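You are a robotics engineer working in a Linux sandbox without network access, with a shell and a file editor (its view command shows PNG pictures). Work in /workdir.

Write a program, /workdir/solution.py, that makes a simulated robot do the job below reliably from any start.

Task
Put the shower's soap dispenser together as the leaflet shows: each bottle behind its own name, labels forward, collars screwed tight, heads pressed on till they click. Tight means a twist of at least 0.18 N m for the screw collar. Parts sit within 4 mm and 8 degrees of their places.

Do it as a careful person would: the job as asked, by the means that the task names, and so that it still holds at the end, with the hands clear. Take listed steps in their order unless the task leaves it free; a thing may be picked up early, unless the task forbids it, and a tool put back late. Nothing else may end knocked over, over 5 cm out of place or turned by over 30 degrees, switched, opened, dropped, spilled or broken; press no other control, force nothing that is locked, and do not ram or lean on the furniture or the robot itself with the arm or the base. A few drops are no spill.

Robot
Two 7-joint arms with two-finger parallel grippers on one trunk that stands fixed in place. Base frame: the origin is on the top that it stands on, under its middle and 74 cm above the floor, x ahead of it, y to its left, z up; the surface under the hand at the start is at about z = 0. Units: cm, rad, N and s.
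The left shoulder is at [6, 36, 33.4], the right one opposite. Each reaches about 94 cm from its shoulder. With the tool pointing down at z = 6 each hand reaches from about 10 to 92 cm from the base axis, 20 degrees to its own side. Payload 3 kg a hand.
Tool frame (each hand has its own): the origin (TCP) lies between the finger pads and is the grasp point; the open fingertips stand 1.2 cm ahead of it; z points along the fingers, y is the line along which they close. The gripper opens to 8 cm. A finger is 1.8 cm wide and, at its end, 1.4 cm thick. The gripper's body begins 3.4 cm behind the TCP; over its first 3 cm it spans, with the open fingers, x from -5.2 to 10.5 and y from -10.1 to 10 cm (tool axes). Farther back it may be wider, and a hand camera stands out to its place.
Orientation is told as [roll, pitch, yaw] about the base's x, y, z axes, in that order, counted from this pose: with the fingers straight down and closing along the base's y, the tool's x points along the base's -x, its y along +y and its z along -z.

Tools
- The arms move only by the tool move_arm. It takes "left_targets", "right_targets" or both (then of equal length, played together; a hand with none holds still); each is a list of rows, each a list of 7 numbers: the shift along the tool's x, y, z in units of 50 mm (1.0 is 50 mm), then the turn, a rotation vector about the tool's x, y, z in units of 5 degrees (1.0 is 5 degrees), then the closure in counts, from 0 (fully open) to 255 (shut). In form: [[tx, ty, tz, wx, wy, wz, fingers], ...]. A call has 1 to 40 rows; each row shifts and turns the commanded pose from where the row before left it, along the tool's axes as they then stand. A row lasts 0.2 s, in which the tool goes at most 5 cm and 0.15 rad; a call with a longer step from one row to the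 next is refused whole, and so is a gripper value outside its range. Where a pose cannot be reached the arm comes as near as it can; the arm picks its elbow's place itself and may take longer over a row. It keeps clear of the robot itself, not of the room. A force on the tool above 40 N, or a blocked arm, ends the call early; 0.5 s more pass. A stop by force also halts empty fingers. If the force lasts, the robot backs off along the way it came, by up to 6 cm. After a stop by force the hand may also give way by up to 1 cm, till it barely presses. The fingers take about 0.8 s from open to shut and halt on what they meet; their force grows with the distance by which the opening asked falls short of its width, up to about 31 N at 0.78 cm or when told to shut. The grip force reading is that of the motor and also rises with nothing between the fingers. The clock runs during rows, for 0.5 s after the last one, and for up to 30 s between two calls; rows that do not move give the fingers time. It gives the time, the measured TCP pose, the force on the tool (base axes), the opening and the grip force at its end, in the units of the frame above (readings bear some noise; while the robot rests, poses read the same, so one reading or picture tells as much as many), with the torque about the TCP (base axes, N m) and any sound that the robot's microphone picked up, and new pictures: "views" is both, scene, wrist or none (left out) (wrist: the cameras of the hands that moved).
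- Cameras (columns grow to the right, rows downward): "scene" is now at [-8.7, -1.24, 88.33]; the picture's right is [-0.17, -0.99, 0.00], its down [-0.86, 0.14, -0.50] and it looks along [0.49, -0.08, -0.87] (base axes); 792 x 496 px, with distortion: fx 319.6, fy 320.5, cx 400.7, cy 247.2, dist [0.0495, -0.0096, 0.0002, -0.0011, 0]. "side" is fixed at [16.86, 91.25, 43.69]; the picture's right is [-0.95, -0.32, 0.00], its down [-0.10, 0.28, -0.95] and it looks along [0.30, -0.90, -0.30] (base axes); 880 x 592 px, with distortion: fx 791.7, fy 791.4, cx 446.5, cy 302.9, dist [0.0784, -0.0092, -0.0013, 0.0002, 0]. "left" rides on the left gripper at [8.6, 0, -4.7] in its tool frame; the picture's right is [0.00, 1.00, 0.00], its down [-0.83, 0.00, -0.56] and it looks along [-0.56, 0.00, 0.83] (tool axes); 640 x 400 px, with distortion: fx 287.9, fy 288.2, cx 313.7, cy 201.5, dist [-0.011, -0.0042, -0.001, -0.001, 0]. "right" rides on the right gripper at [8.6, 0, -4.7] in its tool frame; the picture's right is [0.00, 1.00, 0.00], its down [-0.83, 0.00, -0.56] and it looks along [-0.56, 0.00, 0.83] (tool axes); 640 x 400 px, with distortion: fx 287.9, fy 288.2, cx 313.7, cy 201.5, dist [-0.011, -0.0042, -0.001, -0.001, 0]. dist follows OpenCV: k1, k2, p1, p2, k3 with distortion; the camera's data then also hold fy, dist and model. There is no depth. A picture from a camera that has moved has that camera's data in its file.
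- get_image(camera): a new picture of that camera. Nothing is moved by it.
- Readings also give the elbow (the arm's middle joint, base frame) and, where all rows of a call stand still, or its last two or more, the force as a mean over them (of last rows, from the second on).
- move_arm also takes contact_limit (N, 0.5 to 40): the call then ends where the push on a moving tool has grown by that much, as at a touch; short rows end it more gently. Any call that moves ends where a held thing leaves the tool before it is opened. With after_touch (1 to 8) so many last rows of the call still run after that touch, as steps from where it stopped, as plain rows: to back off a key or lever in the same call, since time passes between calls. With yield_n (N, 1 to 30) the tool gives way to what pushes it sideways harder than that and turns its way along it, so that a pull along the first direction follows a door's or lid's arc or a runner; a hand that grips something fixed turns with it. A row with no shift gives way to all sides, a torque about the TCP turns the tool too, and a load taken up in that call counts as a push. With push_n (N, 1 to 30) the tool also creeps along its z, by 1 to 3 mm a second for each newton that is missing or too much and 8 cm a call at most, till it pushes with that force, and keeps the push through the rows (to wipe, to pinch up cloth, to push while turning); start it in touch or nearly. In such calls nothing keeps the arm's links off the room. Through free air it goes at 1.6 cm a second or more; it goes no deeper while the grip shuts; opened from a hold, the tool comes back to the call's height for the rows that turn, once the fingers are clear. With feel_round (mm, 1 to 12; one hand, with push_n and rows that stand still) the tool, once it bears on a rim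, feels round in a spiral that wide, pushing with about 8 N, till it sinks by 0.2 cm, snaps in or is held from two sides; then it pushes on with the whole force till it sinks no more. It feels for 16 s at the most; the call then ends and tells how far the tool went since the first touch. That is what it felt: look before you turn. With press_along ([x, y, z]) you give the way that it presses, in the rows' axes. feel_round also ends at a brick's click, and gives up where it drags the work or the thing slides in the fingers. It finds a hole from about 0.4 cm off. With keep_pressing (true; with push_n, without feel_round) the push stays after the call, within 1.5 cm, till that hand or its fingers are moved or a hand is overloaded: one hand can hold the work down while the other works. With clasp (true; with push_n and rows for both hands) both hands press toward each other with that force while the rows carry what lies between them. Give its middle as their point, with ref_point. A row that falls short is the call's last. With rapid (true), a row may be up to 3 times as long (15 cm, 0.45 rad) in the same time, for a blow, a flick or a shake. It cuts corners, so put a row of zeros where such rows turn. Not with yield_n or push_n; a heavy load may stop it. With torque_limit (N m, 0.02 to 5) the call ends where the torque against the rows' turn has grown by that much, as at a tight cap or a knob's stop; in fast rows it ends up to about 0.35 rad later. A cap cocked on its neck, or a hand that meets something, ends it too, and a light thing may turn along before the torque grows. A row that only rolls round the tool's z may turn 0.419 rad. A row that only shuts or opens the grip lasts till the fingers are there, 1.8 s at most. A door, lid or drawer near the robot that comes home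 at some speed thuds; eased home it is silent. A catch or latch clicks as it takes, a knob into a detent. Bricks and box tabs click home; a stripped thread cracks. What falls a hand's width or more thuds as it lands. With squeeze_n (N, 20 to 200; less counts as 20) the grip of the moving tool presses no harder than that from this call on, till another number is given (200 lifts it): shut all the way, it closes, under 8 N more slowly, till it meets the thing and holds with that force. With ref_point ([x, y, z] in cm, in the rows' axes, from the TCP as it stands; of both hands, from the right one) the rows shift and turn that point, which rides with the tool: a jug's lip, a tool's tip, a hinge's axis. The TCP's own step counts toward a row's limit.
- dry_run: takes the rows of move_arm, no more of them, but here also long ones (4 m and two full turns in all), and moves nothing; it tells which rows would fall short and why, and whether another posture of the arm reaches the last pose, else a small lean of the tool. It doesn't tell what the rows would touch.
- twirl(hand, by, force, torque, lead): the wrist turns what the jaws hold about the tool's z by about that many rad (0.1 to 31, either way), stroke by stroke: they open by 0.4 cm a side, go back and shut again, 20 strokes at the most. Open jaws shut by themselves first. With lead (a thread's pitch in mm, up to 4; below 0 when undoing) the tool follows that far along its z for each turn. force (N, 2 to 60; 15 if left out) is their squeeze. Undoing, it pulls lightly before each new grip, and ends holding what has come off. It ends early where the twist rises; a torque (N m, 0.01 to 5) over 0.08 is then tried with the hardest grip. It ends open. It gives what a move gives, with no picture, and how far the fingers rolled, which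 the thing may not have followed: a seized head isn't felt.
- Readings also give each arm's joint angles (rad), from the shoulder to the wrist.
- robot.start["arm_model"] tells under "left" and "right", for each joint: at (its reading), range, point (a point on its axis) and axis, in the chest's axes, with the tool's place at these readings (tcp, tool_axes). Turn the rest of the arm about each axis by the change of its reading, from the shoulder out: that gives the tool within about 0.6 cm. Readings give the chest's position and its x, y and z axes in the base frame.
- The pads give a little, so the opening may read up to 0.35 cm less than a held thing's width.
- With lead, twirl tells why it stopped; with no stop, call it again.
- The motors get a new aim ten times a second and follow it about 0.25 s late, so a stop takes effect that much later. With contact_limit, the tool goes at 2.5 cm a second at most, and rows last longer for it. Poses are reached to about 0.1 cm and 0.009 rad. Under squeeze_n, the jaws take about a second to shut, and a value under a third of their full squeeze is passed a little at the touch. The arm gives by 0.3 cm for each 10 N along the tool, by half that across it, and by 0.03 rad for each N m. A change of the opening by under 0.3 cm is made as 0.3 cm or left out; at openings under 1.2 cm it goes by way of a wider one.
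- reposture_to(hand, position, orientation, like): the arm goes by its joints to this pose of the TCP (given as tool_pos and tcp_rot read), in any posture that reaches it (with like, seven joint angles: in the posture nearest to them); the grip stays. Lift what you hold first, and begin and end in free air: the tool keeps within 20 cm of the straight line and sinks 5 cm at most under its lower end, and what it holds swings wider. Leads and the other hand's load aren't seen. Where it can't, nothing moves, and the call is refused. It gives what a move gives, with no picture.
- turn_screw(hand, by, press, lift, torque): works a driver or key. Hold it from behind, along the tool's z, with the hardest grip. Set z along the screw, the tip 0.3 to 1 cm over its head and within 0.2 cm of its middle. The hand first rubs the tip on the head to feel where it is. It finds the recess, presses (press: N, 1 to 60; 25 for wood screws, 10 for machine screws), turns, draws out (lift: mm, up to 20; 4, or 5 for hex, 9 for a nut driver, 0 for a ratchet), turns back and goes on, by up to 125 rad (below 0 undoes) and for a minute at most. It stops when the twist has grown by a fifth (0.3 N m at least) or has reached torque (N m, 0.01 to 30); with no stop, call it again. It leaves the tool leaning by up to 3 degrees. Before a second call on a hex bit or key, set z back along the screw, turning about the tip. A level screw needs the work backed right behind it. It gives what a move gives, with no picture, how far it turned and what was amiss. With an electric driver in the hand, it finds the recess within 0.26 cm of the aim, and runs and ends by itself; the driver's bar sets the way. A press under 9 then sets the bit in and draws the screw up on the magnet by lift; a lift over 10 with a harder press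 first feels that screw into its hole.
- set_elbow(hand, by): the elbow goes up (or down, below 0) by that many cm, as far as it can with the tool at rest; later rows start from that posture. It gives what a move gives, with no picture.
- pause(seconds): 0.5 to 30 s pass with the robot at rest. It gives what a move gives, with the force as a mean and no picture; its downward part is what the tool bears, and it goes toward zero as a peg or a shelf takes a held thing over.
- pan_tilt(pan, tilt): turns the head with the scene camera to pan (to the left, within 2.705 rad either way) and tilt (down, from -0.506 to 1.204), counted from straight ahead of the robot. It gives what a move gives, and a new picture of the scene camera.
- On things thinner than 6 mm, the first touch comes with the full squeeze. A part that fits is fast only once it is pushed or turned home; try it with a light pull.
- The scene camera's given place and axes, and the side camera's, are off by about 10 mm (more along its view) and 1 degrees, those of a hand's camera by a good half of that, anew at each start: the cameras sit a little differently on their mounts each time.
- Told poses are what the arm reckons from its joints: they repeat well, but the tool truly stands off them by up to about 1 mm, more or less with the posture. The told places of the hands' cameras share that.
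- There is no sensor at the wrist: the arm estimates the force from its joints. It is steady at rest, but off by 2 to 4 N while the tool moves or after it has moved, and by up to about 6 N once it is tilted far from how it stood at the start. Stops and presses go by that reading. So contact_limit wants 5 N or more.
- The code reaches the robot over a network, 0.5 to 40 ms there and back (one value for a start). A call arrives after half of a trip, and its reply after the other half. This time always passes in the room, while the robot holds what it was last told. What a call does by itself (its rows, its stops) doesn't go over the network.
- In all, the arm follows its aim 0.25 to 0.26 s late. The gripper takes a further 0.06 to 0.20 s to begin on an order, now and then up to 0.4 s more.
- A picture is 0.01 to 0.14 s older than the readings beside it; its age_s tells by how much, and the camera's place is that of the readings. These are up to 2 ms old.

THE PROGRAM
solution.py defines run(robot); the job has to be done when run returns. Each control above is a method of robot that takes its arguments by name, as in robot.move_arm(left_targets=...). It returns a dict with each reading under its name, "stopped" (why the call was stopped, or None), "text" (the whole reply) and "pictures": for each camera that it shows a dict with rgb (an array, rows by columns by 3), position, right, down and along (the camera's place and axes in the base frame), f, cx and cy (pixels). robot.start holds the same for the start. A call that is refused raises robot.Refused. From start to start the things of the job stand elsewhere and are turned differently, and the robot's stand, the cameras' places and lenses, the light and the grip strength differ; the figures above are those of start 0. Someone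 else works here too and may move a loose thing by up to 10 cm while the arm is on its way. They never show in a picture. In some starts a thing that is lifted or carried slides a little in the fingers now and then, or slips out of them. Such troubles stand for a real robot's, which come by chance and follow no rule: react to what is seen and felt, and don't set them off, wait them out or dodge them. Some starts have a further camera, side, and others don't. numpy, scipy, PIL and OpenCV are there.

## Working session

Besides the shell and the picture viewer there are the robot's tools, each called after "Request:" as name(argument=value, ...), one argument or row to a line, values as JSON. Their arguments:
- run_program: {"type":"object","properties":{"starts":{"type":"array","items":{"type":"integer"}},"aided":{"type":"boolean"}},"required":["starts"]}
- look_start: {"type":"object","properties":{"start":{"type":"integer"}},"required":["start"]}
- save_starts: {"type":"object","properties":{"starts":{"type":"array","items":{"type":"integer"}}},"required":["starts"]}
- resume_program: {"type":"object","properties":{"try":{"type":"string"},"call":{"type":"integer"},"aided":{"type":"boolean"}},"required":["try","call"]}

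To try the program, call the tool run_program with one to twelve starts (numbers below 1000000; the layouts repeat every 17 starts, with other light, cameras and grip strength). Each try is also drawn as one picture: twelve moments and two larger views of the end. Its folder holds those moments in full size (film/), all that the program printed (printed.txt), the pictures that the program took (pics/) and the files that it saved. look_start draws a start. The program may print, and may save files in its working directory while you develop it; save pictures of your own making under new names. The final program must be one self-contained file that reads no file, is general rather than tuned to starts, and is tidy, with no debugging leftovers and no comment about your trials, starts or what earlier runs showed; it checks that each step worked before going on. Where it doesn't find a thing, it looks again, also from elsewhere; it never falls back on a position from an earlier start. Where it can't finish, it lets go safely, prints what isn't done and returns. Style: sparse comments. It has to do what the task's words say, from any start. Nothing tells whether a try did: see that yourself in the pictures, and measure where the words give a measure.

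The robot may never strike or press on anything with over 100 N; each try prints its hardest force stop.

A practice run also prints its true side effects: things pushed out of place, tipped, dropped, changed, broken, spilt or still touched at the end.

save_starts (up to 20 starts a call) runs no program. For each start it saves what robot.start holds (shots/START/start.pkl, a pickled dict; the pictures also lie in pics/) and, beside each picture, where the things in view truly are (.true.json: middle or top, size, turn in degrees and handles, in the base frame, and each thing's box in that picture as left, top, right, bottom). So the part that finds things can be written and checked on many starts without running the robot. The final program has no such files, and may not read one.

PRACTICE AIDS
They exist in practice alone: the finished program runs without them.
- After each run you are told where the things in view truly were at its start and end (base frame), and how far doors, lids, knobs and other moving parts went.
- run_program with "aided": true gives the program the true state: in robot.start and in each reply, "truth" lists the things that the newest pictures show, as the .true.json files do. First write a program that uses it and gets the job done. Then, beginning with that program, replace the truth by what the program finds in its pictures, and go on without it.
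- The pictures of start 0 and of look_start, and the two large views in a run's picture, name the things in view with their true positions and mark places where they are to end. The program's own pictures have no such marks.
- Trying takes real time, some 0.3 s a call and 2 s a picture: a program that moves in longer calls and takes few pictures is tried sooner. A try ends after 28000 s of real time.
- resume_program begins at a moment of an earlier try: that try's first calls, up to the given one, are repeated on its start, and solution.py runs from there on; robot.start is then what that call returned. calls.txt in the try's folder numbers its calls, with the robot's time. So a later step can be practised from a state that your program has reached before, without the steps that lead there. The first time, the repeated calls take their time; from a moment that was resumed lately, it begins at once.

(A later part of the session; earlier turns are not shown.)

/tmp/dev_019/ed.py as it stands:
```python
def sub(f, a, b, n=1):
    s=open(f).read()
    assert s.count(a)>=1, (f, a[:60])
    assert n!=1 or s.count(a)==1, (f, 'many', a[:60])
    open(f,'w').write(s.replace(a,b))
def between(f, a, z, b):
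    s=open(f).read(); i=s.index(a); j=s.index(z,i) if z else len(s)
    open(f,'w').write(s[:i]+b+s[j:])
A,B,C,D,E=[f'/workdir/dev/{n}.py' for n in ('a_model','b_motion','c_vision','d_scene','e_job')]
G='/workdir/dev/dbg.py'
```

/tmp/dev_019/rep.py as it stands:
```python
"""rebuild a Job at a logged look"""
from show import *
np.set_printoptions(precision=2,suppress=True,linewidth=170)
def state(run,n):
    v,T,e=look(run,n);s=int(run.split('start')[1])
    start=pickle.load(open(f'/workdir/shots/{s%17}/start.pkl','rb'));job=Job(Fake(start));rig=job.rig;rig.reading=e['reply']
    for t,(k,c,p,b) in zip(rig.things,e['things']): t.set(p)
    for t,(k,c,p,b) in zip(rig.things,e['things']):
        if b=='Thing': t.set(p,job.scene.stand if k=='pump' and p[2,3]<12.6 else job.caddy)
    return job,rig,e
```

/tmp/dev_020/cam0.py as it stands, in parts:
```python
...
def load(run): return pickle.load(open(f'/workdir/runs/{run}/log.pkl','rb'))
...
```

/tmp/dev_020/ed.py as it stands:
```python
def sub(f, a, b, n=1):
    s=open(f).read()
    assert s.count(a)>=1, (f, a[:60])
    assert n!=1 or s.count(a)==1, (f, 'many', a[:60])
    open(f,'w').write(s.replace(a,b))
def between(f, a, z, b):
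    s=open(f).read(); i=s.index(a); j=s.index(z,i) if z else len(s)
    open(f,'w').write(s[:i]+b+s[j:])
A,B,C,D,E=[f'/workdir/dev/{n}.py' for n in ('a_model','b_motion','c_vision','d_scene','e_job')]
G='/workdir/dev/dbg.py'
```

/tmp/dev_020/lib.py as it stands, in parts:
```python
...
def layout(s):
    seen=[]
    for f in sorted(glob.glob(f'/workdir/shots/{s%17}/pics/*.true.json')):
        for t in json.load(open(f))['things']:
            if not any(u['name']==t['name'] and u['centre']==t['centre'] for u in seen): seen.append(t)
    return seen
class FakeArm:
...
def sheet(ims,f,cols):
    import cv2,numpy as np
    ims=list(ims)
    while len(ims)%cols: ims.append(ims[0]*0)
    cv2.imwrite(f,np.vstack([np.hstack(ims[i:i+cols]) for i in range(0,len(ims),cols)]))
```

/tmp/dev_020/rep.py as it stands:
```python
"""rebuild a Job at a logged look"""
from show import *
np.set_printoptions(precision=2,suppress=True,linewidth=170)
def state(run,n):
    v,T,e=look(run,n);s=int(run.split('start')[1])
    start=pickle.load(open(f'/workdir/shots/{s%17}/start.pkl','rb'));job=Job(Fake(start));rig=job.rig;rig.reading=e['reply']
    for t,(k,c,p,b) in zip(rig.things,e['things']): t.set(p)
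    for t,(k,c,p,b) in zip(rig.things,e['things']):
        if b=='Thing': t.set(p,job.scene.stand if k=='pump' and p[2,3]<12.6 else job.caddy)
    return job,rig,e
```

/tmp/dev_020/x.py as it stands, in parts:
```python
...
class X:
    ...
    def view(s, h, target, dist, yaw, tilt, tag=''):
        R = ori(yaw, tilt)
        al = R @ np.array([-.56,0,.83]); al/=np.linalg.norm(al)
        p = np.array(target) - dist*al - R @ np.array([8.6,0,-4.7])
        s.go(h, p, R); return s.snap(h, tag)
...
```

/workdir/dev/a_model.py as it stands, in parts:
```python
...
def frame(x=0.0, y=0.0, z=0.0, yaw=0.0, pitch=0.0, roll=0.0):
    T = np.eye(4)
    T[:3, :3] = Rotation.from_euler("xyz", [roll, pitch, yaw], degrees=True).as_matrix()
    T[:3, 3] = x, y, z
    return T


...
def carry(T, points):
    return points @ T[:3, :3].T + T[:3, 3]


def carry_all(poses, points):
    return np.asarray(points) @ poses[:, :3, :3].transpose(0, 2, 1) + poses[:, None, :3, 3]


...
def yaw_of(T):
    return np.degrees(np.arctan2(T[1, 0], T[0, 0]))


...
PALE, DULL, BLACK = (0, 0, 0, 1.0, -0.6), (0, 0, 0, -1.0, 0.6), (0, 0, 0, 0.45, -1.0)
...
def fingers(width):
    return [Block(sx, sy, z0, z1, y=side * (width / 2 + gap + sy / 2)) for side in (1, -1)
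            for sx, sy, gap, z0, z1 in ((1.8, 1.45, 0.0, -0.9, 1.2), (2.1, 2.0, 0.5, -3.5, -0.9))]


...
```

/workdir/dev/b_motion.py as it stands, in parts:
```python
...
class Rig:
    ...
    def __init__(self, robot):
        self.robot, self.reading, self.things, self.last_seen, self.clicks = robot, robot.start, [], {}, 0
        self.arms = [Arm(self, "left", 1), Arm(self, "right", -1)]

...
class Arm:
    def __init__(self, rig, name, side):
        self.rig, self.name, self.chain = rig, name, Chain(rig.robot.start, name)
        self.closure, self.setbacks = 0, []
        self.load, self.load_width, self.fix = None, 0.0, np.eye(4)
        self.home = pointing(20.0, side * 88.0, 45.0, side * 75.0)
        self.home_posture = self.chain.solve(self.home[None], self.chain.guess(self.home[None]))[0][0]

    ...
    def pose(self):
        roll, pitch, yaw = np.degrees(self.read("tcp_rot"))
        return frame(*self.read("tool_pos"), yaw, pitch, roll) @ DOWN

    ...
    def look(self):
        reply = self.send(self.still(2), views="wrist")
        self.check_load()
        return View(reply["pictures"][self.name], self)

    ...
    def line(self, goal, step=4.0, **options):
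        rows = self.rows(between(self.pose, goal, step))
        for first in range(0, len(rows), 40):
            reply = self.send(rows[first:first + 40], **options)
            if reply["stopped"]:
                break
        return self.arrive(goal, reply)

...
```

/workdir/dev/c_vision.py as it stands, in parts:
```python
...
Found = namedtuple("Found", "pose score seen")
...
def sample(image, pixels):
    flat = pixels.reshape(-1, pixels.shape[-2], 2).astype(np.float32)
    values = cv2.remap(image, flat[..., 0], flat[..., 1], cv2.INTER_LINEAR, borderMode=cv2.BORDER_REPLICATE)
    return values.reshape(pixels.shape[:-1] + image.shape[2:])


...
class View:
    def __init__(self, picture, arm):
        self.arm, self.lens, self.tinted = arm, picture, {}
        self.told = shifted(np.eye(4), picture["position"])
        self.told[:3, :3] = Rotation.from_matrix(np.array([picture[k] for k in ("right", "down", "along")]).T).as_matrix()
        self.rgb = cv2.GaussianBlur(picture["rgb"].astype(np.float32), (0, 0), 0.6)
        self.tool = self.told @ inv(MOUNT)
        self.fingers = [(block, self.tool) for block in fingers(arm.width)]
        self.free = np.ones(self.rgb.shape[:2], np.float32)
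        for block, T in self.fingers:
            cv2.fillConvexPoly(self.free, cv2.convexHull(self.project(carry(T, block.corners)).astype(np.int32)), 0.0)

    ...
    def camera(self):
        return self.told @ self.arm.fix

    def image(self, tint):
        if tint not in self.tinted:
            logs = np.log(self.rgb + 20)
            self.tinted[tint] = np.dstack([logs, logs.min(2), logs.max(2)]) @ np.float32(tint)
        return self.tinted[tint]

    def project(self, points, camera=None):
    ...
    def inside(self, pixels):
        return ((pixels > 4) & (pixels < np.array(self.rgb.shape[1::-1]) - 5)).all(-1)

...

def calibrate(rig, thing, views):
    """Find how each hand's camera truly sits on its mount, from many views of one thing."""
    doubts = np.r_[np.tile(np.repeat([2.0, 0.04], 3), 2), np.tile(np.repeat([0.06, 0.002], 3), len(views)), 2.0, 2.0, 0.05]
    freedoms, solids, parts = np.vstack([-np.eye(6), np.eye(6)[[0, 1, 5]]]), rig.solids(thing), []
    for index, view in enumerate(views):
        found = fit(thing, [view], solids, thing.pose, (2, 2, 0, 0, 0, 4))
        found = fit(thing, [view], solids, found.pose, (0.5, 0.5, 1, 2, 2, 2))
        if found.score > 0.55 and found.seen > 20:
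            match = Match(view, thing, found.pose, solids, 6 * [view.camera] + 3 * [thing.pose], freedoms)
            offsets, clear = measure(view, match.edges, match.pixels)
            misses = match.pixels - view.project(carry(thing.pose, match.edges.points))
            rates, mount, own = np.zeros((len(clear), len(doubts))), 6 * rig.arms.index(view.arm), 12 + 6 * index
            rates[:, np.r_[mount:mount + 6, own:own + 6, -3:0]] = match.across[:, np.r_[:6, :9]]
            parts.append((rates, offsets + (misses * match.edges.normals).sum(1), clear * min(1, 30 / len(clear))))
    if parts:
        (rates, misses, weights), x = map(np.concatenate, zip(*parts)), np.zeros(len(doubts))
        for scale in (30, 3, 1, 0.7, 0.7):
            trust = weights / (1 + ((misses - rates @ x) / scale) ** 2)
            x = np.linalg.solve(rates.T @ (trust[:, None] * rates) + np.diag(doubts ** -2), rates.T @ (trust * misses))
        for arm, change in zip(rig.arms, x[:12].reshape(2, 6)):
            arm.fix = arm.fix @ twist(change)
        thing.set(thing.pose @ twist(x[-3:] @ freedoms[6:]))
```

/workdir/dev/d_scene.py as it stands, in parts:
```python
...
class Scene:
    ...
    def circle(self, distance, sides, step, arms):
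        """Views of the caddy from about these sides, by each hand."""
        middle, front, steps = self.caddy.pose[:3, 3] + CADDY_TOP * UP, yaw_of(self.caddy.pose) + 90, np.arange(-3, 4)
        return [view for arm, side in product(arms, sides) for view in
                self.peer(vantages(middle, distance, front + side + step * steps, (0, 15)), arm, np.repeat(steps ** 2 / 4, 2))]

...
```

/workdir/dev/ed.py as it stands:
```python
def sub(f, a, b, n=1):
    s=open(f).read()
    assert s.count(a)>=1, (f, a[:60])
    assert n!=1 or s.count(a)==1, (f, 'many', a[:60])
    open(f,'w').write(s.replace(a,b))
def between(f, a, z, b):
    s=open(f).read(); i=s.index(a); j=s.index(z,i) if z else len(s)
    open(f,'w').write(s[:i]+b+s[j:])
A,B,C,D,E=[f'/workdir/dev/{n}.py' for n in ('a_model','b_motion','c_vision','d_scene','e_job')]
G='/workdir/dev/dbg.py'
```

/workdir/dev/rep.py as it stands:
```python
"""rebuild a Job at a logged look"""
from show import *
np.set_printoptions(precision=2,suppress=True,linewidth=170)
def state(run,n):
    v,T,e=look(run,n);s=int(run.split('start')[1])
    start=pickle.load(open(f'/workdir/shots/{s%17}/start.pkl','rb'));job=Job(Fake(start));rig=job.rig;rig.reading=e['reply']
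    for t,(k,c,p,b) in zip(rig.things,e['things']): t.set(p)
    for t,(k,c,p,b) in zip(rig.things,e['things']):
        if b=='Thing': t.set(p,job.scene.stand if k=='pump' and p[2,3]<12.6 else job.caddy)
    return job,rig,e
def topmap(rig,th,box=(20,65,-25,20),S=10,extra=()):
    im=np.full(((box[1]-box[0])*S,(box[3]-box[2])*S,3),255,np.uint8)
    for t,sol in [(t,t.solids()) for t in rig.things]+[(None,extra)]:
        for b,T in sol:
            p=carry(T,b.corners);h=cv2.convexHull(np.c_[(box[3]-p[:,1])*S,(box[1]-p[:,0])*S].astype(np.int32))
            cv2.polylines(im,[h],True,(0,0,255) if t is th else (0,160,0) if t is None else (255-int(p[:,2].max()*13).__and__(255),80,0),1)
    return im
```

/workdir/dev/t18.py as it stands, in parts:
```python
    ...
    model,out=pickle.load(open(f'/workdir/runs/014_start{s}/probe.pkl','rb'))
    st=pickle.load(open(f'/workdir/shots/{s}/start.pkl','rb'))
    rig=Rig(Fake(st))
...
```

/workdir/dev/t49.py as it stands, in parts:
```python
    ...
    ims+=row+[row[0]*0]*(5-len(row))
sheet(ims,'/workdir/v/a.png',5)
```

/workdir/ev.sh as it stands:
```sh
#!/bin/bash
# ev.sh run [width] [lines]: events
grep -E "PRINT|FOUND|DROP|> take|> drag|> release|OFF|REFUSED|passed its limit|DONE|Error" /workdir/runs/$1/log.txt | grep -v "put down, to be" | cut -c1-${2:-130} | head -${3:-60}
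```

Request:
run_program(
  starts=[1,6,11,15,16,17,21,24],
  aided=true,
)

```text
start 1: the program ran to its end; ended at 917 s after 502 calls; force stops 0; side effects: none; picture: runs/024_start1/film.png
truly, at the start (base frame, cm): dispenser caddy middle [58.0, 5.6, 1.8], turned 179.0 degrees; drip tray middle [15.8, 4.4, 1.1], turned 80.0 degrees; green dispenser bottle middle [26.1, 30.4, 6.1], turned -93.0 degrees; dip pump middle [48.1, -14.0, 8.8], turned -62.0 degrees; orange dispenser bottle middle [37.2, 37.5, 6.1], turned -14.0 degrees; dip pump middle [50.9, -19.3, 8.8], turned -62.0 degrees; blue dispenser bottle middle [36.8, 22.7, 6.1], turned 96.0 degrees; dip pump middle [53.7, -24.7, 8.8], turned -62.0 degrees; screw collar middle [26.9, 2.0, 1.0], turned 118.0 degrees; pump head middle [31.4, -4.2, 1.1], turned -114.0 degrees; screw collar middle [37.9, -12.4, 1.0], turned 99.0 degrees; pump head middle [27.6, -10.4, 1.1], turned -71.0 degrees; screw collar middle [34.6, -22.7, 1.0], turned 60.0 degrees; pump head middle [15.5, -11.3, 1.1], turned -123.0 degrees; leaflet middle [62.1, 39.5, 13.3], turned -91.0 degrees; pump stand middle [50.9, -19.3, 6.1], turned -62.0 degrees
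truly, at the end (base frame, cm): dispenser caddy middle [58.0, 5.6, 1.8], turned 179.0 degrees; drip tray middle [58.2, 9.0, 3.9], turned 179.0 degrees; green dispenser bottle middle [65.9, 2.7, 7.1], turned 179.0 degrees; dip pump middle [48.1, -14.0, 8.8], turned -62.0 degrees; orange dispenser bottle middle [37.2, 37.5, 6.1], turned -14.0 degrees; dip pump middle [50.9, -19.3, 8.8], turned -62.0 degrees; blue dispenser bottle middle [36.8, 22.7, 6.1], turned 96.0 degrees; dip pump middle [66.0, 2.7, 9.8], turned 102.0 degrees; screw collar middle [65.9, 2.7, 13.6], turned -151.0 degrees; pump head middle [66.0, 4.2, 17.5], turned 180.0 degrees; screw collar middle [37.9, -12.4, 1.0], turned 99.0 degrees; pump head middle [27.6, -10.4, 1.1], turned -71.0 degrees; screw collar middle [34.6, -22.7, 1.0], turned 60.0 degrees; pump head middle [15.5, -11.3, 1.1], turned -123.0 degrees

start 6: the program ran to its end; ended at 1441 s after 857 calls; force stops 0; side effects: none; picture: runs/024_start6/film.png
truly, at the start (base frame, cm): dispenser caddy middle [47.1, -8.7, 1.8], turned -91.0 degrees; drip tray middle [27.8, -12.8, 1.1], turned -115.0 degrees; green dispenser bottle middle [49.0, 17.8, 6.1], turned 107.0 degrees; dip pump middle [45.4, -33.4, 8.8], turned -60.0 degrees; orange dispenser bottle middle [27.1, 12.4, 6.1], turned -88.0 degrees; dip pump middle [48.3, -38.6, 8.8], turned -60.0 degrees; blue dispenser bottle middle [33.5, 4.7, 6.1], turned 173.0 degrees; dip pump middle [51.3, -43.8, 8.8], turned -60.0 degrees; screw collar middle [32.3, -28.5, 1.0], turned 94.0 degrees; pump head middle [22.0, -25.8, 1.1], turned -87.0 degrees; screw collar middle [34.9, -36.7, 1.0], turned 78.0 degrees; pump head middle [25.2, -30.8, 1.1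], turned -63.0 degrees; screw collar middle [33.2, -45.4, 1.0], turned 109.0 degrees; pump head middle [26.7, -41.5, 1.1], turned -105.0 degrees; leaflet middle [69.1, 12.9, 13.3], turned -93.0 degrees; pump stand middle [48.3, -38.6, 6.1], turned -60.0 degrees
truly, at the end (base frame, cm): dispenser caddy middle [47.1, -8.7, 1.8], turned -91.0 degrees; drip tray middle [43.6, -8.5, 3.9], turned -92.0 degrees; green dispenser bottle middle [49.0, 17.8, 6.1], turned 107.0 degrees; dip pump middle [49.8, -16.6, 9.8], turned -164.0 degrees; orange dispenser bottle middle [33.8, 21.0, 2.5], turned 90.0 degrees; dip pump middle [48.3, -38.6, 8.8], turned -60.0 degrees; blue dispenser bottle middle [49.7, -16.5, 7.1], turned -92.0 degrees; dip pump middle [51.3, -43.8, 8.8], turned -60.0 degrees; screw collar middle [32.3, -28.5, 1.0], turned 94.0 degrees; pump head middle [22.0, -25.8, 1.1], turned -87.0 degrees; screw collar middle [34.9, -36.7, 1.0], turned 78.0 degrees; pump head middle [25.2, -30.8, 1.1], turned -63.0 degrees; screw collar middle [49.7, -16.5, 13.6], turned 36.0 degrees; pump head middle [48.3, -16.5, 17.5], turned -93.0 degrees

start 11: the program ran to its end; ended at 1342 s after 779 calls; force stops 0; side effects: none; picture: runs/024_start11/film.png
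truly, at the start (base frame, cm): dispenser caddy middle [58.9, -14.2, 1.8], turned 179.0 degrees; drip tray middle [24.0, -9.6, 1.1], turned -127.0 degrees; green dispenser bottle middle [44.9, 18.8, 6.1], turned -10.0 degrees; dip pump middle [47.5, -31.3, 8.8], turned -93.0 degrees; orange dispenser bottle middle [33.2, 7.7, 6.1], turned -35.0 degrees; dip pump middle [47.2, -37.3, 8.8], turned -93.0 degrees; blue dispenser bottle middle [51.2, -1.4, 6.1], turned -60.0 degrees; dip pump middle [47.0, -43.3, 8.8], turned -93.0 degrees; screw collar middle [33.4, -25.5, 1.0], turned 102.0 degrees; pump head middle [20.3, -23.3, 1.1], turned -117.0 degrees; screw collar middle [37.9, -35.3, 1.0], turned 167.0 degrees; pump head middle [12.9, -23.1, 1.1], turned -115.0 degrees; screw collar middle [39.0, -44.6, 1.0], turned 91.0 degrees; pump head middle [23.2, -39.6, 1.1], turned -150.0 degrees; pump stand middle [47.2, -37.3, 6.1], turned -93.0 degrees; leaflet middle [62.1, 25.7, 13.3], turned -86.0 degrees
truly, at the end (base frame, cm): dispenser caddy middle [59.0, -14.2, 1.8], turned 179.0 degrees; drip tray middle [59.1, -10.9, 3.9], turned 178.0 degrees; green dispenser bottle middle [66.7, -17.2, 7.1], turned 178.0 degrees; dip pump middle [51.6, -33.0, 8.8], turned -54.0 degrees; orange dispenser bottle middle [33.2, 7.7, 6.1], turned -35.0 degrees; dip pump middle [50.9, -38.9, 8.8], turned -160.0 degrees; blue dispenser bottle middle [51.2, -1.4, 6.1], turned -60.0 degrees; dip pump middle [66.8, -17.2, 9.8], turned -89.0 degrees; screw collar middle [66.7, -17.2, 13.6], turned 56.0 degrees; pump head middle [66.9, -15.7, 17.5], turned 178.0 degrees; screw collar middle [37.9, -35.3, 1.0], turned 167.0 degrees; pump head middle [12.9, -23.1, 1.1], turned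 -115.0 degrees; screw collar middle [39.0, -44.6, 1.0], turned 91.0 degrees; pump head middle [23.2, -39.6, 1.1], turned -150.0 degrees

start 15: the program ran to its end; ended at 1198 s after 629 calls; force stops 139, the hardest at 234 N; side effects: pump stand tipped; picture: runs/024_start15/film.png
truly, at the start (base frame, cm): dispenser caddy middle [30.6, 11.7, 1.8], turned 110.0 degrees; drip tray middle [14.7, 10.9, 1.1], turned -84.0 degrees; green dispenser bottle middle [23.0, 45.1, 6.1], turned 46.0 degrees; dip pump middle [43.3, -8.7, 8.8], turned -106.0 degrees; orange dispenser bottle middle [26.5, 31.5, 6.1], turned -105.0 degrees; dip pump middle [41.6, -14.5, 8.8], turned -106.0 degrees; blue dispenser bottle middle [37.5, 33.5, 6.1], turned 116.0 degrees; dip pump middle [40.0, -20.2, 8.8], turned -106.0 degrees; screw collar middle [29.5, -12.5, 1.0], turned 95.0 degrees; pump head middle [24.3, -5.1, 1.1], turned -87.0 degrees; screw collar middle [30.4, -19.2, 1.0], turned 67.0 degrees; pump head middle [4.6, -11.3, 1.1], turned -86.0 degrees; screw collar middle [27.2, -24.8, 1.0], turned 90.0 degrees; pump head middle [8.5, -22.1, 1.1], turned -119.0 degrees; leaflet middle [58.8, 26.4, 13.3], turned -94.0 degrees; pump stand middle [41.6, -14.5, 6.1], turned -106.0 degrees
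truly, at the end (base frame, cm): dispenser caddy middle [30.6, 11.7, 1.8], turned 110.0 degrees; drip tray middle [33.8, 12.7, 3.9], turned 110.0 degrees; green dispenser bottle middle [67.8, -31.1, 2.5], turned 39.0 degrees; dip pump middle [24.2, -20.5, 1.6], turned 147.0 degrees; orange dispenser bottle middle [28.0, 10.7, 7.1], turned 110.0 degrees; dip pump middle [42.2, -12.3, 0.9], turned 122.0 degrees; blue dispenser bottle middle [37.5, 33.5, 6.1], turned 116.0 degrees; dip pump middle [34.8, -26.3, 1.6], turned -29.0 degrees; screw collar middle [29.4, -12.6, 1.0], turned 94.0 degrees; pump head middle [24.3, -5.1, 1.1], turned -87.0 degrees; screw collar middle [30.4, -19.2, 1.0], turned 67.0 degrees; pump head middle [4.6, -11.3, 1.1], turned -86.0 degrees; screw collar middle [27.2, -24.8, 1.0], turned 90.0 degrees; pump head middle [8.5, -22.1, 1.1], turned -119.0 degrees; pump stand middle [32.2, -18.2, 3.1], turned -28.0 degrees
 run
    try: inner(robot)
         ~~~~~^^^^^^^
  File "solution.py", line 1673, in run
    job.run()
    ~~~~~~~^^
  File "/workdir/dev/dbg.py", line 116, in one
    t=self.fit_on([t],*W[k],g[z],pump if kind=='head' else under);log('STAGE DONE',kind,j);break
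  File "solution.py", line 1622, in fit_on
    return self.persist(self.mount, things, frame(x, y, z), under)
           ~~~~~~~~~~~~^^^^^^^^^^^^^^^^^^^^^^^^^^^^^^^^^^^^^^^^^^^
  File "solution.py", line 1322, in persist
    return step(*arguments)
  File "solution.py", line 1541, in mount
    loose = [thing for thing in loose if apart(thing.pose, goal)[0] < 3] or loose
                                         ~~~~~^^^^^^^^^^^^^^^^^^
  File "solution.py", line 72, in apart
    turn = Rotation.from_matrix(A[:3, :3].T @ B[:3, :3]).magnitude()
                                ~^^^^^^^^
TypeError: 'NoneType' object is not subscriptable

start 16: the program ran to its end; ended at 1637 s after 855 calls; force stops 1, the hardest at 57 N; side effects: none; picture: runs/024_start16/film.png
truly, at the start (base frame, cm): dispenser caddy middle [38.4, 0.9, 1.8], turned 83.0 degrees; drip tray middle [24.6, -3.9, 1.1], turned -104.0 degrees; green dispenser bottle middle [41.8, 31.8, 6.1], turned -110.0 degrees; dip pump middle [53.4, -20.7, 8.8], turned -88.0 degrees; orange dispenser bottle middle [24.6, 12.4, 6.1], turned -133.0 degrees; dip pump middle [53.6, -26.7, 8.8], turned -88.0 degrees; blue dispenser bottle middle [37.2, 21.3, 6.1], turned -162.0 degrees; dip pump middle [53.8, -32.7, 8.8], turned -88.0 degrees; screw collar middle [40.4, -17.4, 1.0], turned 96.0 degrees; pump head middle [27.5, -18.1, 1.1], turned -105.0 degrees; screw collar middle [34.1, -19.0, 1.0], turned 100.0 degrees; pump head middle [29.6, -26.4, 1.1], turned -136.0 degrees; screw collar middle [42.8, -23.2, 1.0], turned 67.0 degrees; pump head middle [13.2, -24.7, 1.1], turned -65.0 degrees; leaflet middle [66.7, 30.4, 13.3], turned -92.0 degrees; pump stand middle [53.6, -26.7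, 6.1], turned -88.0 degrees
truly, at the end (base frame, cm): dispenser caddy middle [38.4, 0.9, 1.8], turned 83.0 degrees; drip tray middle [41.8, 0.5, 3.9], turned -97.0 degrees; green dispenser bottle middle [34.6, -6.5, 7.1], turned 83.0 degrees; dip pump middle [53.4, -20.7, 8.8], turned -88.0 degrees; orange dispenser bottle middle [24.6, 12.4, 6.1], turned -133.0 degrees; dip pump middle [34.6, -6.5, 9.8], turned -57.0 degrees; blue dispenser bottle middle [37.2, 21.3, 6.1], turned -162.0 degrees; dip pump middle [49.6, -22.8, 1.3], turned 138.0 degrees; screw collar middle [34.6, -6.5, 13.6], turned -97.0 degrees; pump head middle [27.5, -18.1, 1.1], turned -105.0 degrees; screw collar middle [34.1, -19.0, 1.0], turned 100.0 degrees; pump head middle [36.1, -6.6, 17.5], turned 84.0 degrees; screw collar middle [42.7, -23.2, 1.0], turned 67.0 degrees; pump head middle [13.2, -24.7, 1.1], turned -65.0 degrees

start 17: the program ran to its end; ended at 1044 s after 652 calls; force stops 0; side effects: none; picture: runs/024_start17/film.png
truly, at the start (base frame, cm): dispenser caddy middle [42.0, -4.3, 1.8], turned -81.0 degrees; drip tray middle [23.5, -9.1, 1.1], turned -56.0 degrees; green dispenser bottle middle [40.4, 29.0, 6.1], turned 90.0 degrees; dip pump middle [54.7, -25.4, 8.8], turned -110.0 degrees; orange dispenser bottle middle [30.8, 24.3, 6.1], turned -74.0 degrees; dip pump middle [52.6, -31.0, 8.8], turned -110.0 degrees; blue dispenser bottle middle [46.9, 15.7, 6.1], turned -105.0 degrees; dip pump middle [50.5, -36.6, 8.8], turned -110.0 degrees; screw collar middle [35.5, -23.5, 1.0], turned 98.0 degrees; pump head middle [23.3, -24.6, 1.1], turned -113.0 degrees; screw collar middle [35.1, -29.9, 1.0], turned 73.0 degrees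; pump head middle [34.6, -36.5, 1.1], turned -100.0 degrees; screw collar middle [41.5, -40.3, 1.0], turned 88.0 degrees; pump head middle [25.3, -38.2, 1.1], turned -62.0 degrees; pump stand middle [52.6, -31.0, 6.1], turned -110.0 degrees; leaflet middle [68.0, 25.6, 13.3], turned -88.0 degrees
truly, at the end (base frame, cm): dispenser caddy middle [42.0, -4.3, 1.8], turned -81.0 degrees; drip tray middle [38.7, -4.9, 3.9], turned -81.0 degrees; green dispenser bottle middle [40.4, 29.0, 6.1], turned 90.0 degrees; dip pump middle [46.0, -11.6, 9.8], turned 58.0 degrees; orange dispenser bottle middle [30.2, 25.9, 6.1], turned -57.0 degrees; dip pump middle [52.5, -31.1, 8.8], turned -110.0 degrees; blue dispenser bottle middle [46.1, -11.6, 7.1], turned -81.0 degrees; dip pump middle [50.5, -36.7, 8.8], turned -110.0 degrees; screw collar middle [35.5, -23.5, 1.0], turned 98.0 degrees; pump head middle [22.4, -32.1, 0.8], turned 161.0 degrees; screw collar middle [35.1, -29.9, 1.0], turned 73.0 degrees; pump head middle [34.6, -36.5, 1.1], turned -100.0 degrees; screw collar middle [46.1, -11.6, 13.6], turned -61.0 degrees; pump head middle [25.3, -38.2, 1.1], turned -62.0 degrees; pump stand middle [52.5, -31.1, 6.1], turned -110.0 degrees

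start 21: the program ran to its end; ended at 1715 s after 907 calls; force stops 0; side effects: none; picture: runs/024_start21/film.png
truly, at the start (base frame, cm): dispenser caddy middle [39.5, -15.0, 1.8], turned -90.0 degrees; drip tray middle [25.7, -17.1, 1.1], turned 86.0 degrees; green dispenser bottle middle [44.6, 14.6, 6.1], turned 123.0 degrees; dip pump middle [50.2, -35.8, 8.8], turned -95.0 degrees; orange dispenser bottle middle [36.4, 14.7, 6.1], turned -99.0 degrees; dip pump middle [49.7, -41.8, 8.8], turned -95.0 degrees; blue dispenser bottle middle [31.9, 5.4, 6.1], turned -58.0 degrees; dip pump middle [49.2, -47.8, 8.8], turned -95.0 degrees; screw collar middle [32.8, -31.9, 1.0], turned -3.0 degrees; pump head middle [21.5, -31.6, 1.1], turned -119.0 degrees; screw collar middle [40.7, -37.2, 1.0], turned 98.0 degrees; pump head middle [26.5, -37.4, 1.1], turned -73.0 degrees; screw collar middle [38.5, -44.1, 1.0], turned 94.0 degrees; pump head middle [26.7, -47.0, 1.1], turned -93.0 degrees; leaflet middle [64.4, 1.1, 13.3], turned -100.0 degrees; pump stand middle [49.7, -41.8, 6.1], turned -95.0 degrees
truly, at the end (base frame, cm): dispenser caddy middle [39.5, -15.0, 1.8], turned -90.0 degrees; drip tray middle [36.1, -14.9, 3.9], turned 90.0 degrees; green dispenser bottle middle [37.2, 30.1, 2.5], turned -90.0 degrees; dip pump middle [42.3, -15.0, 9.8], turned -66.0 degrees; orange dispenser bottle middle [42.3, -15.0, 7.1], turned -90.0 degrees; dip pump middle [26.4, -33.7, 0.9], turned -96.0 degrees; blue dispenser bottle middle [31.9, 5.4, 6.1], turned -58.0 degrees; dip pump middle [49.2, -47.8, 8.8], turned -95.0 degrees; screw collar middle [32.8, -32.0, 1.0], turned -3.0 degrees; pump head middle [21.5, -31.4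, 1.1], turned -116.0 degrees; screw collar middle [33.9, -29.6, 1.7], turned 151.0 degrees; pump head middle [39.2, -39.8, 0.8], turned -13.0 degrees; screw collar middle [42.3, -15.0, 13.6], turned 141.0 degrees; pump head middle [26.7, -47.0, 1.1], turned -93.0 degrees; pump stand middle [49.7, -41.8, 6.1], turned -95.0 degrees

start 24: the program ran to its end; ended at 1329 s after 659 calls; force stops 0; side effects: none; picture: runs/024_start24/film.png
truly, at the start (base frame, cm): dispenser caddy middle [39.0, 9.7, 1.8], turned 127.0 degrees; drip tray middle [18.8, 11.5, 1.1], turned -84.0 degrees; green dispenser bottle middle [49.6, 43.1, 6.1], turned -100.0 degrees; dip pump middle [44.6, -10.3, 8.8], turned -73.0 degrees; orange dispenser bottle middle [26.0, 28.9, 6.1], turned -138.0 degrees; dip pump middle [46.4, -16.0, 8.8], turned -73.0 degrees; blue dispenser bottle middle [50.7, 33.4, 6.1], turned -139.0 degrees; dip pump middle [48.2, -21.8, 8.8], turned -73.0 degrees; screw collar middle [35.0, -8.0, 1.0], turned 85.0 degrees; pump head middle [15.9, -3.2, 1.1], turned -90.0 degrees; screw collar middle [35.6, -15.8, 1.0], turned -38.0 degrees; pump head middle [28.5, -15.5, 1.1], turned -61.0 degrees; screw collar middle [34.2, -24.6, 1.0], turned 28.0 degrees; pump head middle [13.7, -9.3, 1.1], turned -61.0 degrees; leaflet middle [67.7, 39.1, 13.3], turned -94.0 degrees; pump stand middle [46.4, -16.0, 6.1], turned -73.0 degrees
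truly, at the end (base frame, cm): dispenser caddy middle [39.1, 9.7, 1.8], turned 127.0 degrees; drip tray middle [41.8, 11.8, 3.9], turned -52.0 degrees; green dispenser bottle middle [41.5, 1.8, 7.1], turned 128.0 degrees; dip pump middle [44.6, -10.3, 8.8], turned -73.0 degrees; orange dispenser bottle middle [26.0, 28.9, 6.1], turned -138.0 degrees; dip pump middle [41.6, 1.8, 9.8], turned -54.0 degrees; blue dispenser bottle middle [50.8, 33.4, 6.1], turned -139.0 degrees; dip pump middle [4.1, -25.4, 0.9], turned 77.0 degrees; screw collar middle [41.5, 1.8, 13.6], turned 63.0 degrees; pump head middle [42.8, 2.8, 17.5], turned 129.0 degrees; screw collar middle [35.5, -15.9, 1.0], turned -39.0 degrees; pump head middle [29.9, -16.1, 1.1], turned -1.0 degrees; screw collar middle [34.2, -24.6, 1.0], turned 28.0 degrees; pump head middle [57.1, 65.6, 1.1], turned -96.0 degrees
```

```bash
cd /workdir; ./ev.sh 024_start15 170 32; grep -c "passed its limit" runs/024_start15/log.txt
```

```text
[ 128.2 c52] > take tray right cost 6.9 at [14.5 11.   0. ] lean 0 tilt 0 rel 0 w 3.8 direct True
[ 165.4 c75] > release tcp z 5.21 over seat 0.06 tilt 0 floor 2.8
[ 169.0 c78] > take green bottle left cost 12.9 at [22.9 45.1  0. ] lean 45 tilt 0 rel 45 w 5.0 direct False
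[ 208.8 c102] > release tcp z 9.61 over seat -0.02 tilt 0 floor -0.0
[ 211.8 c105] > take green bottle right cost 2.4 at [ 58. -21.   0.] lean 0 tilt 0 rel -0 w 5.0 direct True
[ 216.4 c107]    reposture_to left stopped: stopped (left hand): the force on the tool passed its limit at 115 N (the readings are fro heard: None [63.97, 0.9, 32.16] [-0
[ 218.5 c109]    reposture_to left stopped: stopped (left hand): the force on the tool passed its limit at 40 N (the readings are from heard: None [64.47, 3.56, 39.79] [-
[ 220.4 c111]    reposture_to left stopped: stopped (left hand): the force on the tool passed its limit at 45 N (the readings are from heard: None [65.13, 6.83, 45.65] [-
[ 245.6 c130] DROP green bottle [ 59.4 -21.7   9.1] f 0.0
[ 249.4 c133] PRINT the green bottle has slipped out of the right hand
[ 253.3 c136]   FOUND green bottle centre [ 67.2 -30.4   2.5] tilt 90
[ 263.4 c144] PRINT the right hand did not get where it was to go
[ 268.9 c147]    reposture_to right stopped: stopped (right hand): the force on the tool passed its limit at 70 N (the readings are fro heard: None [65.41, -33.18, 22.62]
[ 270.8 c149]    reposture_to right stopped: stopped (right hand): the force on the tool passed its limit at 40 N (the readings are fro heard: None [65.52, -33.8, 30.08] 
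[ 273.1 c151]    reposture_to right stopped: stopped (right hand): the force on the tool passed its limit at 52 N (the readings are fro heard: None [65.68, -34.39, 40.02]
[ 275.2 c154]    move_arm right stopped:  row 2 (right hand): the force on the tool passed its limit at 57 N (the readings are from heard: None [65.67, -34.86, 51.96] [0.
[ 275.2 c154] PRINT the right hand did not get where it was to go
[ 276.2 c155]    reposture_to right stopped: stopped (right hand): the force on the tool passed its limit at 62 N (the readings are fro heard: None [66.03, -35.15, 51.54]
[ 278.1 c157]    reposture_to right stopped: stopped (right hand): the force on the tool passed its limit at 51 N (the readings are fro heard: None [66.28, -35.39, 51.98]
[ 279.2 c158]    reposture_to right stopped: stopped (right hand): the force on the tool passed its limit at 40 N (the readings are fro heard: None [66.63, -35.2, 52.17] 
[ 280.3 c160]    move_arm right stopped:  row 3 (right hand): the force on the tool passed its limit at 40 N (the readings are from heard: None [67.07, -34.67, 52.38] [-2
[ 280.3 c160] PRINT the right hand did not get where it was to go
[ 281.4 c161]    reposture_to right stopped: stopped (right hand): the force on the tool passed its limit at 63 N (the readings are fro heard: None [67.77, -34.49, 51.15]
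[ 283.5 c163]    reposture_to right stopped: stopped (right hand): the force on the tool passed its limit at 58 N (the readings are fro heard: None [68.1, -34.06, 51.81] 
[ 284.6 c164]    reposture_to right stopped: stopped (right hand): the force on the tool passed its limit at 55 N (the readings are fro heard: None [67.99, -34.44, 51.7] 
[ 285.7 c166]    move_arm right stopped:  row 3 (right hand): the force on the tool passed its limit at 52 N (the readings are from heard: None [67.99, -34.84, 51.77] [0.
[ 285.7 c166] PRINT the right hand did not get where it was to go
[ 293.7 c169]    reposture_to left stopped: stopped (left hand): the force on the tool passed its limit at 143 N (the readings are fro heard: None [66.82, 53.11, 53.41] [
[ 294.8 c170]    reposture_to left stopped: stopped (left hand): the force on the tool passed its limit at 46 N (the readings are from heard: None [66.9, 52.86, 53.42] [-
[ 299.5 c172]   OFF left [0.76 0.98] [ 55.3 -18.1  52. ] [ 0.635  0.278  0.283  1.407 -0.298  1.002 -2.684]
[ 299.5 c172] PRINT the left hand did not get where it was to go
[ 307.7 c177]    reposture_to left stopped: stopped (left hand): the force on the tool passed its limit at 95 N (the readings are from heard: None [67.11, 0.5, 51.85] [-2
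139
```

View /workdir/runs/024_start15/film.png

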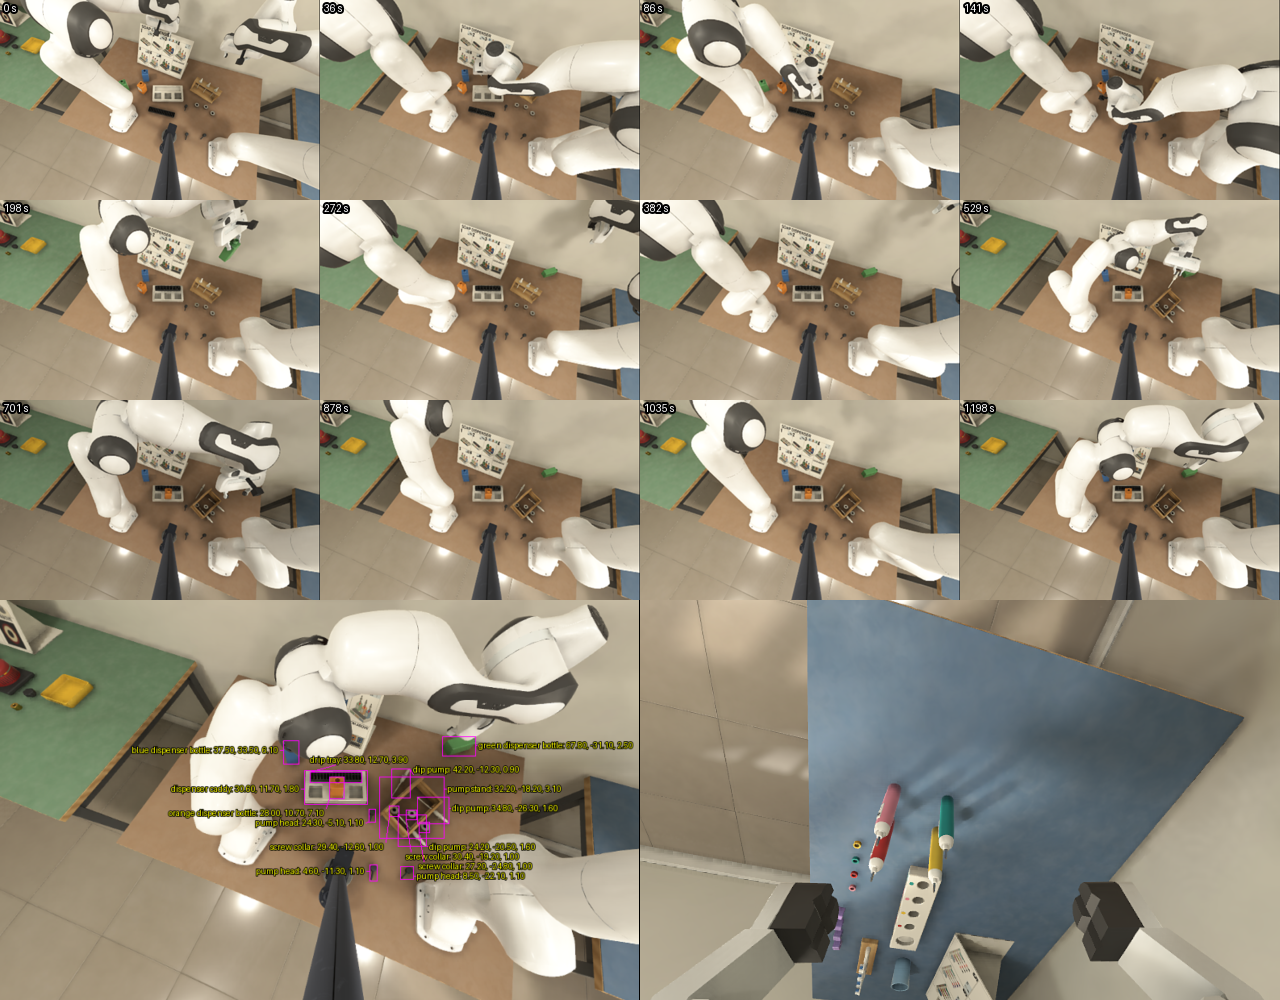

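```bash
cd /workdir/dev && cat > t50.py <<'EOF'
from rep import *
import lib
ims=[]
for s in range(17):
    st=pickle.load(open(f'/workdir/shots/{s}/start.pkl','rb'));p=st['pictures']['scene'];v=View(p,FakeArm('left'))
    xs,ys=np.arange(100,45,-.25),np.arange(75,-75,-.5);G=np.stack(np.meshgrid(xs,ys,0.,indexing='ij'),-1)[:,:,0]
    im=sample(p['rgb'],v.project(G))[...,::-1].copy()
    for x in (70,80,90): cv2.line(im,(0,(100-x)*4),(12,(100-x)*4),(0,0,255));cv2.line(im,(288,(100-x)*4),(300,(100-x)*4),(0,0,255));cv2.line(im,(180,(100-x)*4),(186,(100-x)*4),(0,0,255))
    L=lib.layout(s);lf=[t for t in L if t['name']=='leaflet'][0];cd=[t for t in L if 'caddy' in t['name']][0]
    cv2.putText(im,f"{s} lf {lf['centre'][0]:.0f} yaw {lf['yaw']:.0f}",(3,14),0,.5,(0,120,0),2);ims.append(im)
    print(s,lf['centre'],lf['yaw'],cd['centre'],round(max(t['centre'][0] for t in L if t is not lf),1))
sheet(ims,'/workdir/v/a.png',5)
EOF
python t50.py
```

```text
0 [68.0, 25.6, 13.3] -88.0 [42.0, -4.3, 1.8] 54.7
1 [62.1, 39.5, 13.3] -91.0 [58.0, 5.6, 1.8] 58.0
2 [62.8, 15.9, 13.3] -100.0 [46.0, -17.8, 1.8] 47.9
3 [60.3, 35.9, 13.3] -82.0 [44.6, 0.2, 1.8] 44.6
4 [64.4, 1.1, 13.3] -100.0 [39.5, -15.0, 1.8] 50.2
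5 [66.3, 17.6, 13.3] -82.0 [44.9, -17.0, 1.8] 45.4
6 [69.1, 12.9, 13.3] -93.0 [47.1, -8.7, 1.8] 51.3
7 [67.7, 39.1, 13.3] -94.0 [39.0, 9.7, 1.8] 50.7
8 [65.5, 33.4, 13.3] -87.0 [40.5, 0.8, 1.8] 53.7
9 [65.3, 40.7, 13.3] -85.0 [54.9, 3.4, 1.8] 54.9
10 [67.5, 19.6, 13.3] -100.0 [39.7, 1.5, 1.8] 51.2
11 [62.1, 25.7, 13.3] -86.0 [58.9, -14.2, 1.8] 58.9
12 [67.7, 26.4, 13.3] -86.0 [33.4, 7.7, 1.8] 54.0
13 [65.8, 21.6, 13.3] -86.0 [32.4, -1.8, 1.8] 52.2
14 [69.6, 26.4, 13.3] -88.0 [41.4, 2.1, 1.8] 53.2
15 [58.8, 26.4, 13.3] -94.0 [30.6, 11.7, 1.8] 43.3
16 [66.7, 30.4, 13.3] -92.0 [38.4, 0.9, 1.8] 53.8
```

View /workdir/v/a.png

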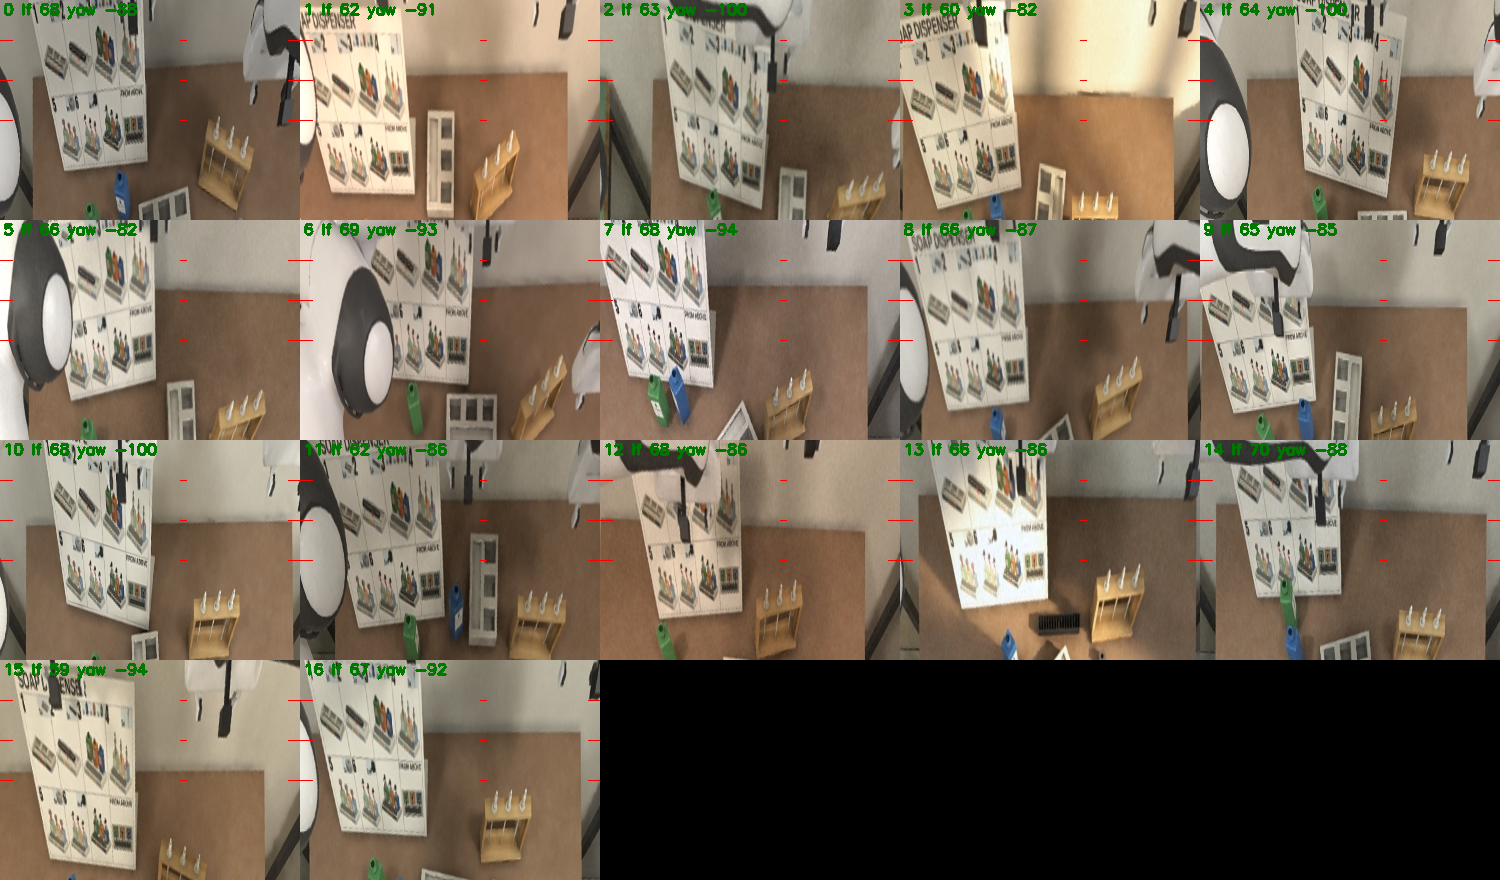

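```bash
cd /workdir/dev && ls ../shots | wc -l && cat > /tmp/e9.py <<'EOF'
import sys; sys.path.insert(0,'/workdir/dev')
from ed import *
sub(C,"    def __init__(self, picture, arm):","    def __init__(self, picture, arm=None):")
sub(C,"for block in fingers(arm.width)]","for block in fingers(arm.width)] if arm else []")
sub(C,"return self.told @ self.arm.fix","return self.told @ self.arm.fix if self.arm else self.told")
sub(C,"def calibrate(",'''def far_edge(view):
    """Where the table ends and the paler wall begins."""
    poses = np.array([frame(x, yaw=yaw) for x in np.arange(62, 110, 0.5) for yaw in np.arange(-8, 8.1, 1)])
    near, far = (view.project(carry_all(poses, [(x, y, 0.0) for y in range(-56, 57, 2)])) for x in (-1.0, 1.0))
    steps = sample(view.image(PALE), far) - sample(view.image(PALE), near)
    scores = (np.tanh(steps / 0.2) * view.inside(far)).mean(1)
    return Found(poses[scores.argmax()], scores.max(), view.inside(far)[scores.argmax()].sum())


def calibrate(''')
EOF
python /tmp/e9.py; cat > t51.py <<'EOF'
from rep import *
import os
ims=[]
for s in sorted(map(int,os.listdir('/workdir/shots'))):
    st=pickle.load(open(f'/workdir/shots/{s}/start.pkl','rb'));p=st['pictures']['scene'];v=View(p);f=far_edge(v)
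    print(s,s%17,f.pose[0,3],round(yaw_of(f.pose)),round(f.score,2),f.seen,end=' | ')
    xs,ys=np.arange(100,55,-.33),np.arange(75,-75,-.66);G=np.stack(np.meshgrid(xs,ys,0.,indexing='ij'),-1)[:,:,0]
    im=sample(p['rgb'],v.project(G))[...,::-1].copy()
    for x,y,_ in carry(f.pose,np.array([(0,y,0.) for y in range(-70,70,6)])): cv2.circle(im,(int((75-y)/.66),int((100-x)/.33)),1,(0,0,255),-1)
    cv2.putText(im,f"{s}",(3,14),0,.5,(0,120,0),2);ims.append(im)
sheet(ims,'/workdir/v/a.png',6)
EOF
python t51.py
```

```text
17
0 0 85.0 -2 0.37 57 | 1 1 81.0 1 0.72 57 | 2 2 80.0 -1 0.47 57 | 3 3 77.0 -1 0.69 57 | 4 4 81.0 0 0.46 57 | 5 5 85.0 -4 0.43 57 | 6 6 85.0 -2 0.33 57 | 7 7 84.0 0 0.58 57 | 8 8 79.5 0 0.6 57 | 9 9 79.0 -2 0.73 57 | 10 10 79.5 0 0.49 57 | 11 11 85.0 0 0.58 57 | 12 12 81.0 -5 0.48 57 | 13 13 87.5 -3 0.46 57 | 14 14 82.0 1 0.49 57 | 15 15 72.0 1 0.46 57 | 16 16 82.0 0 0.49 57 | 
```

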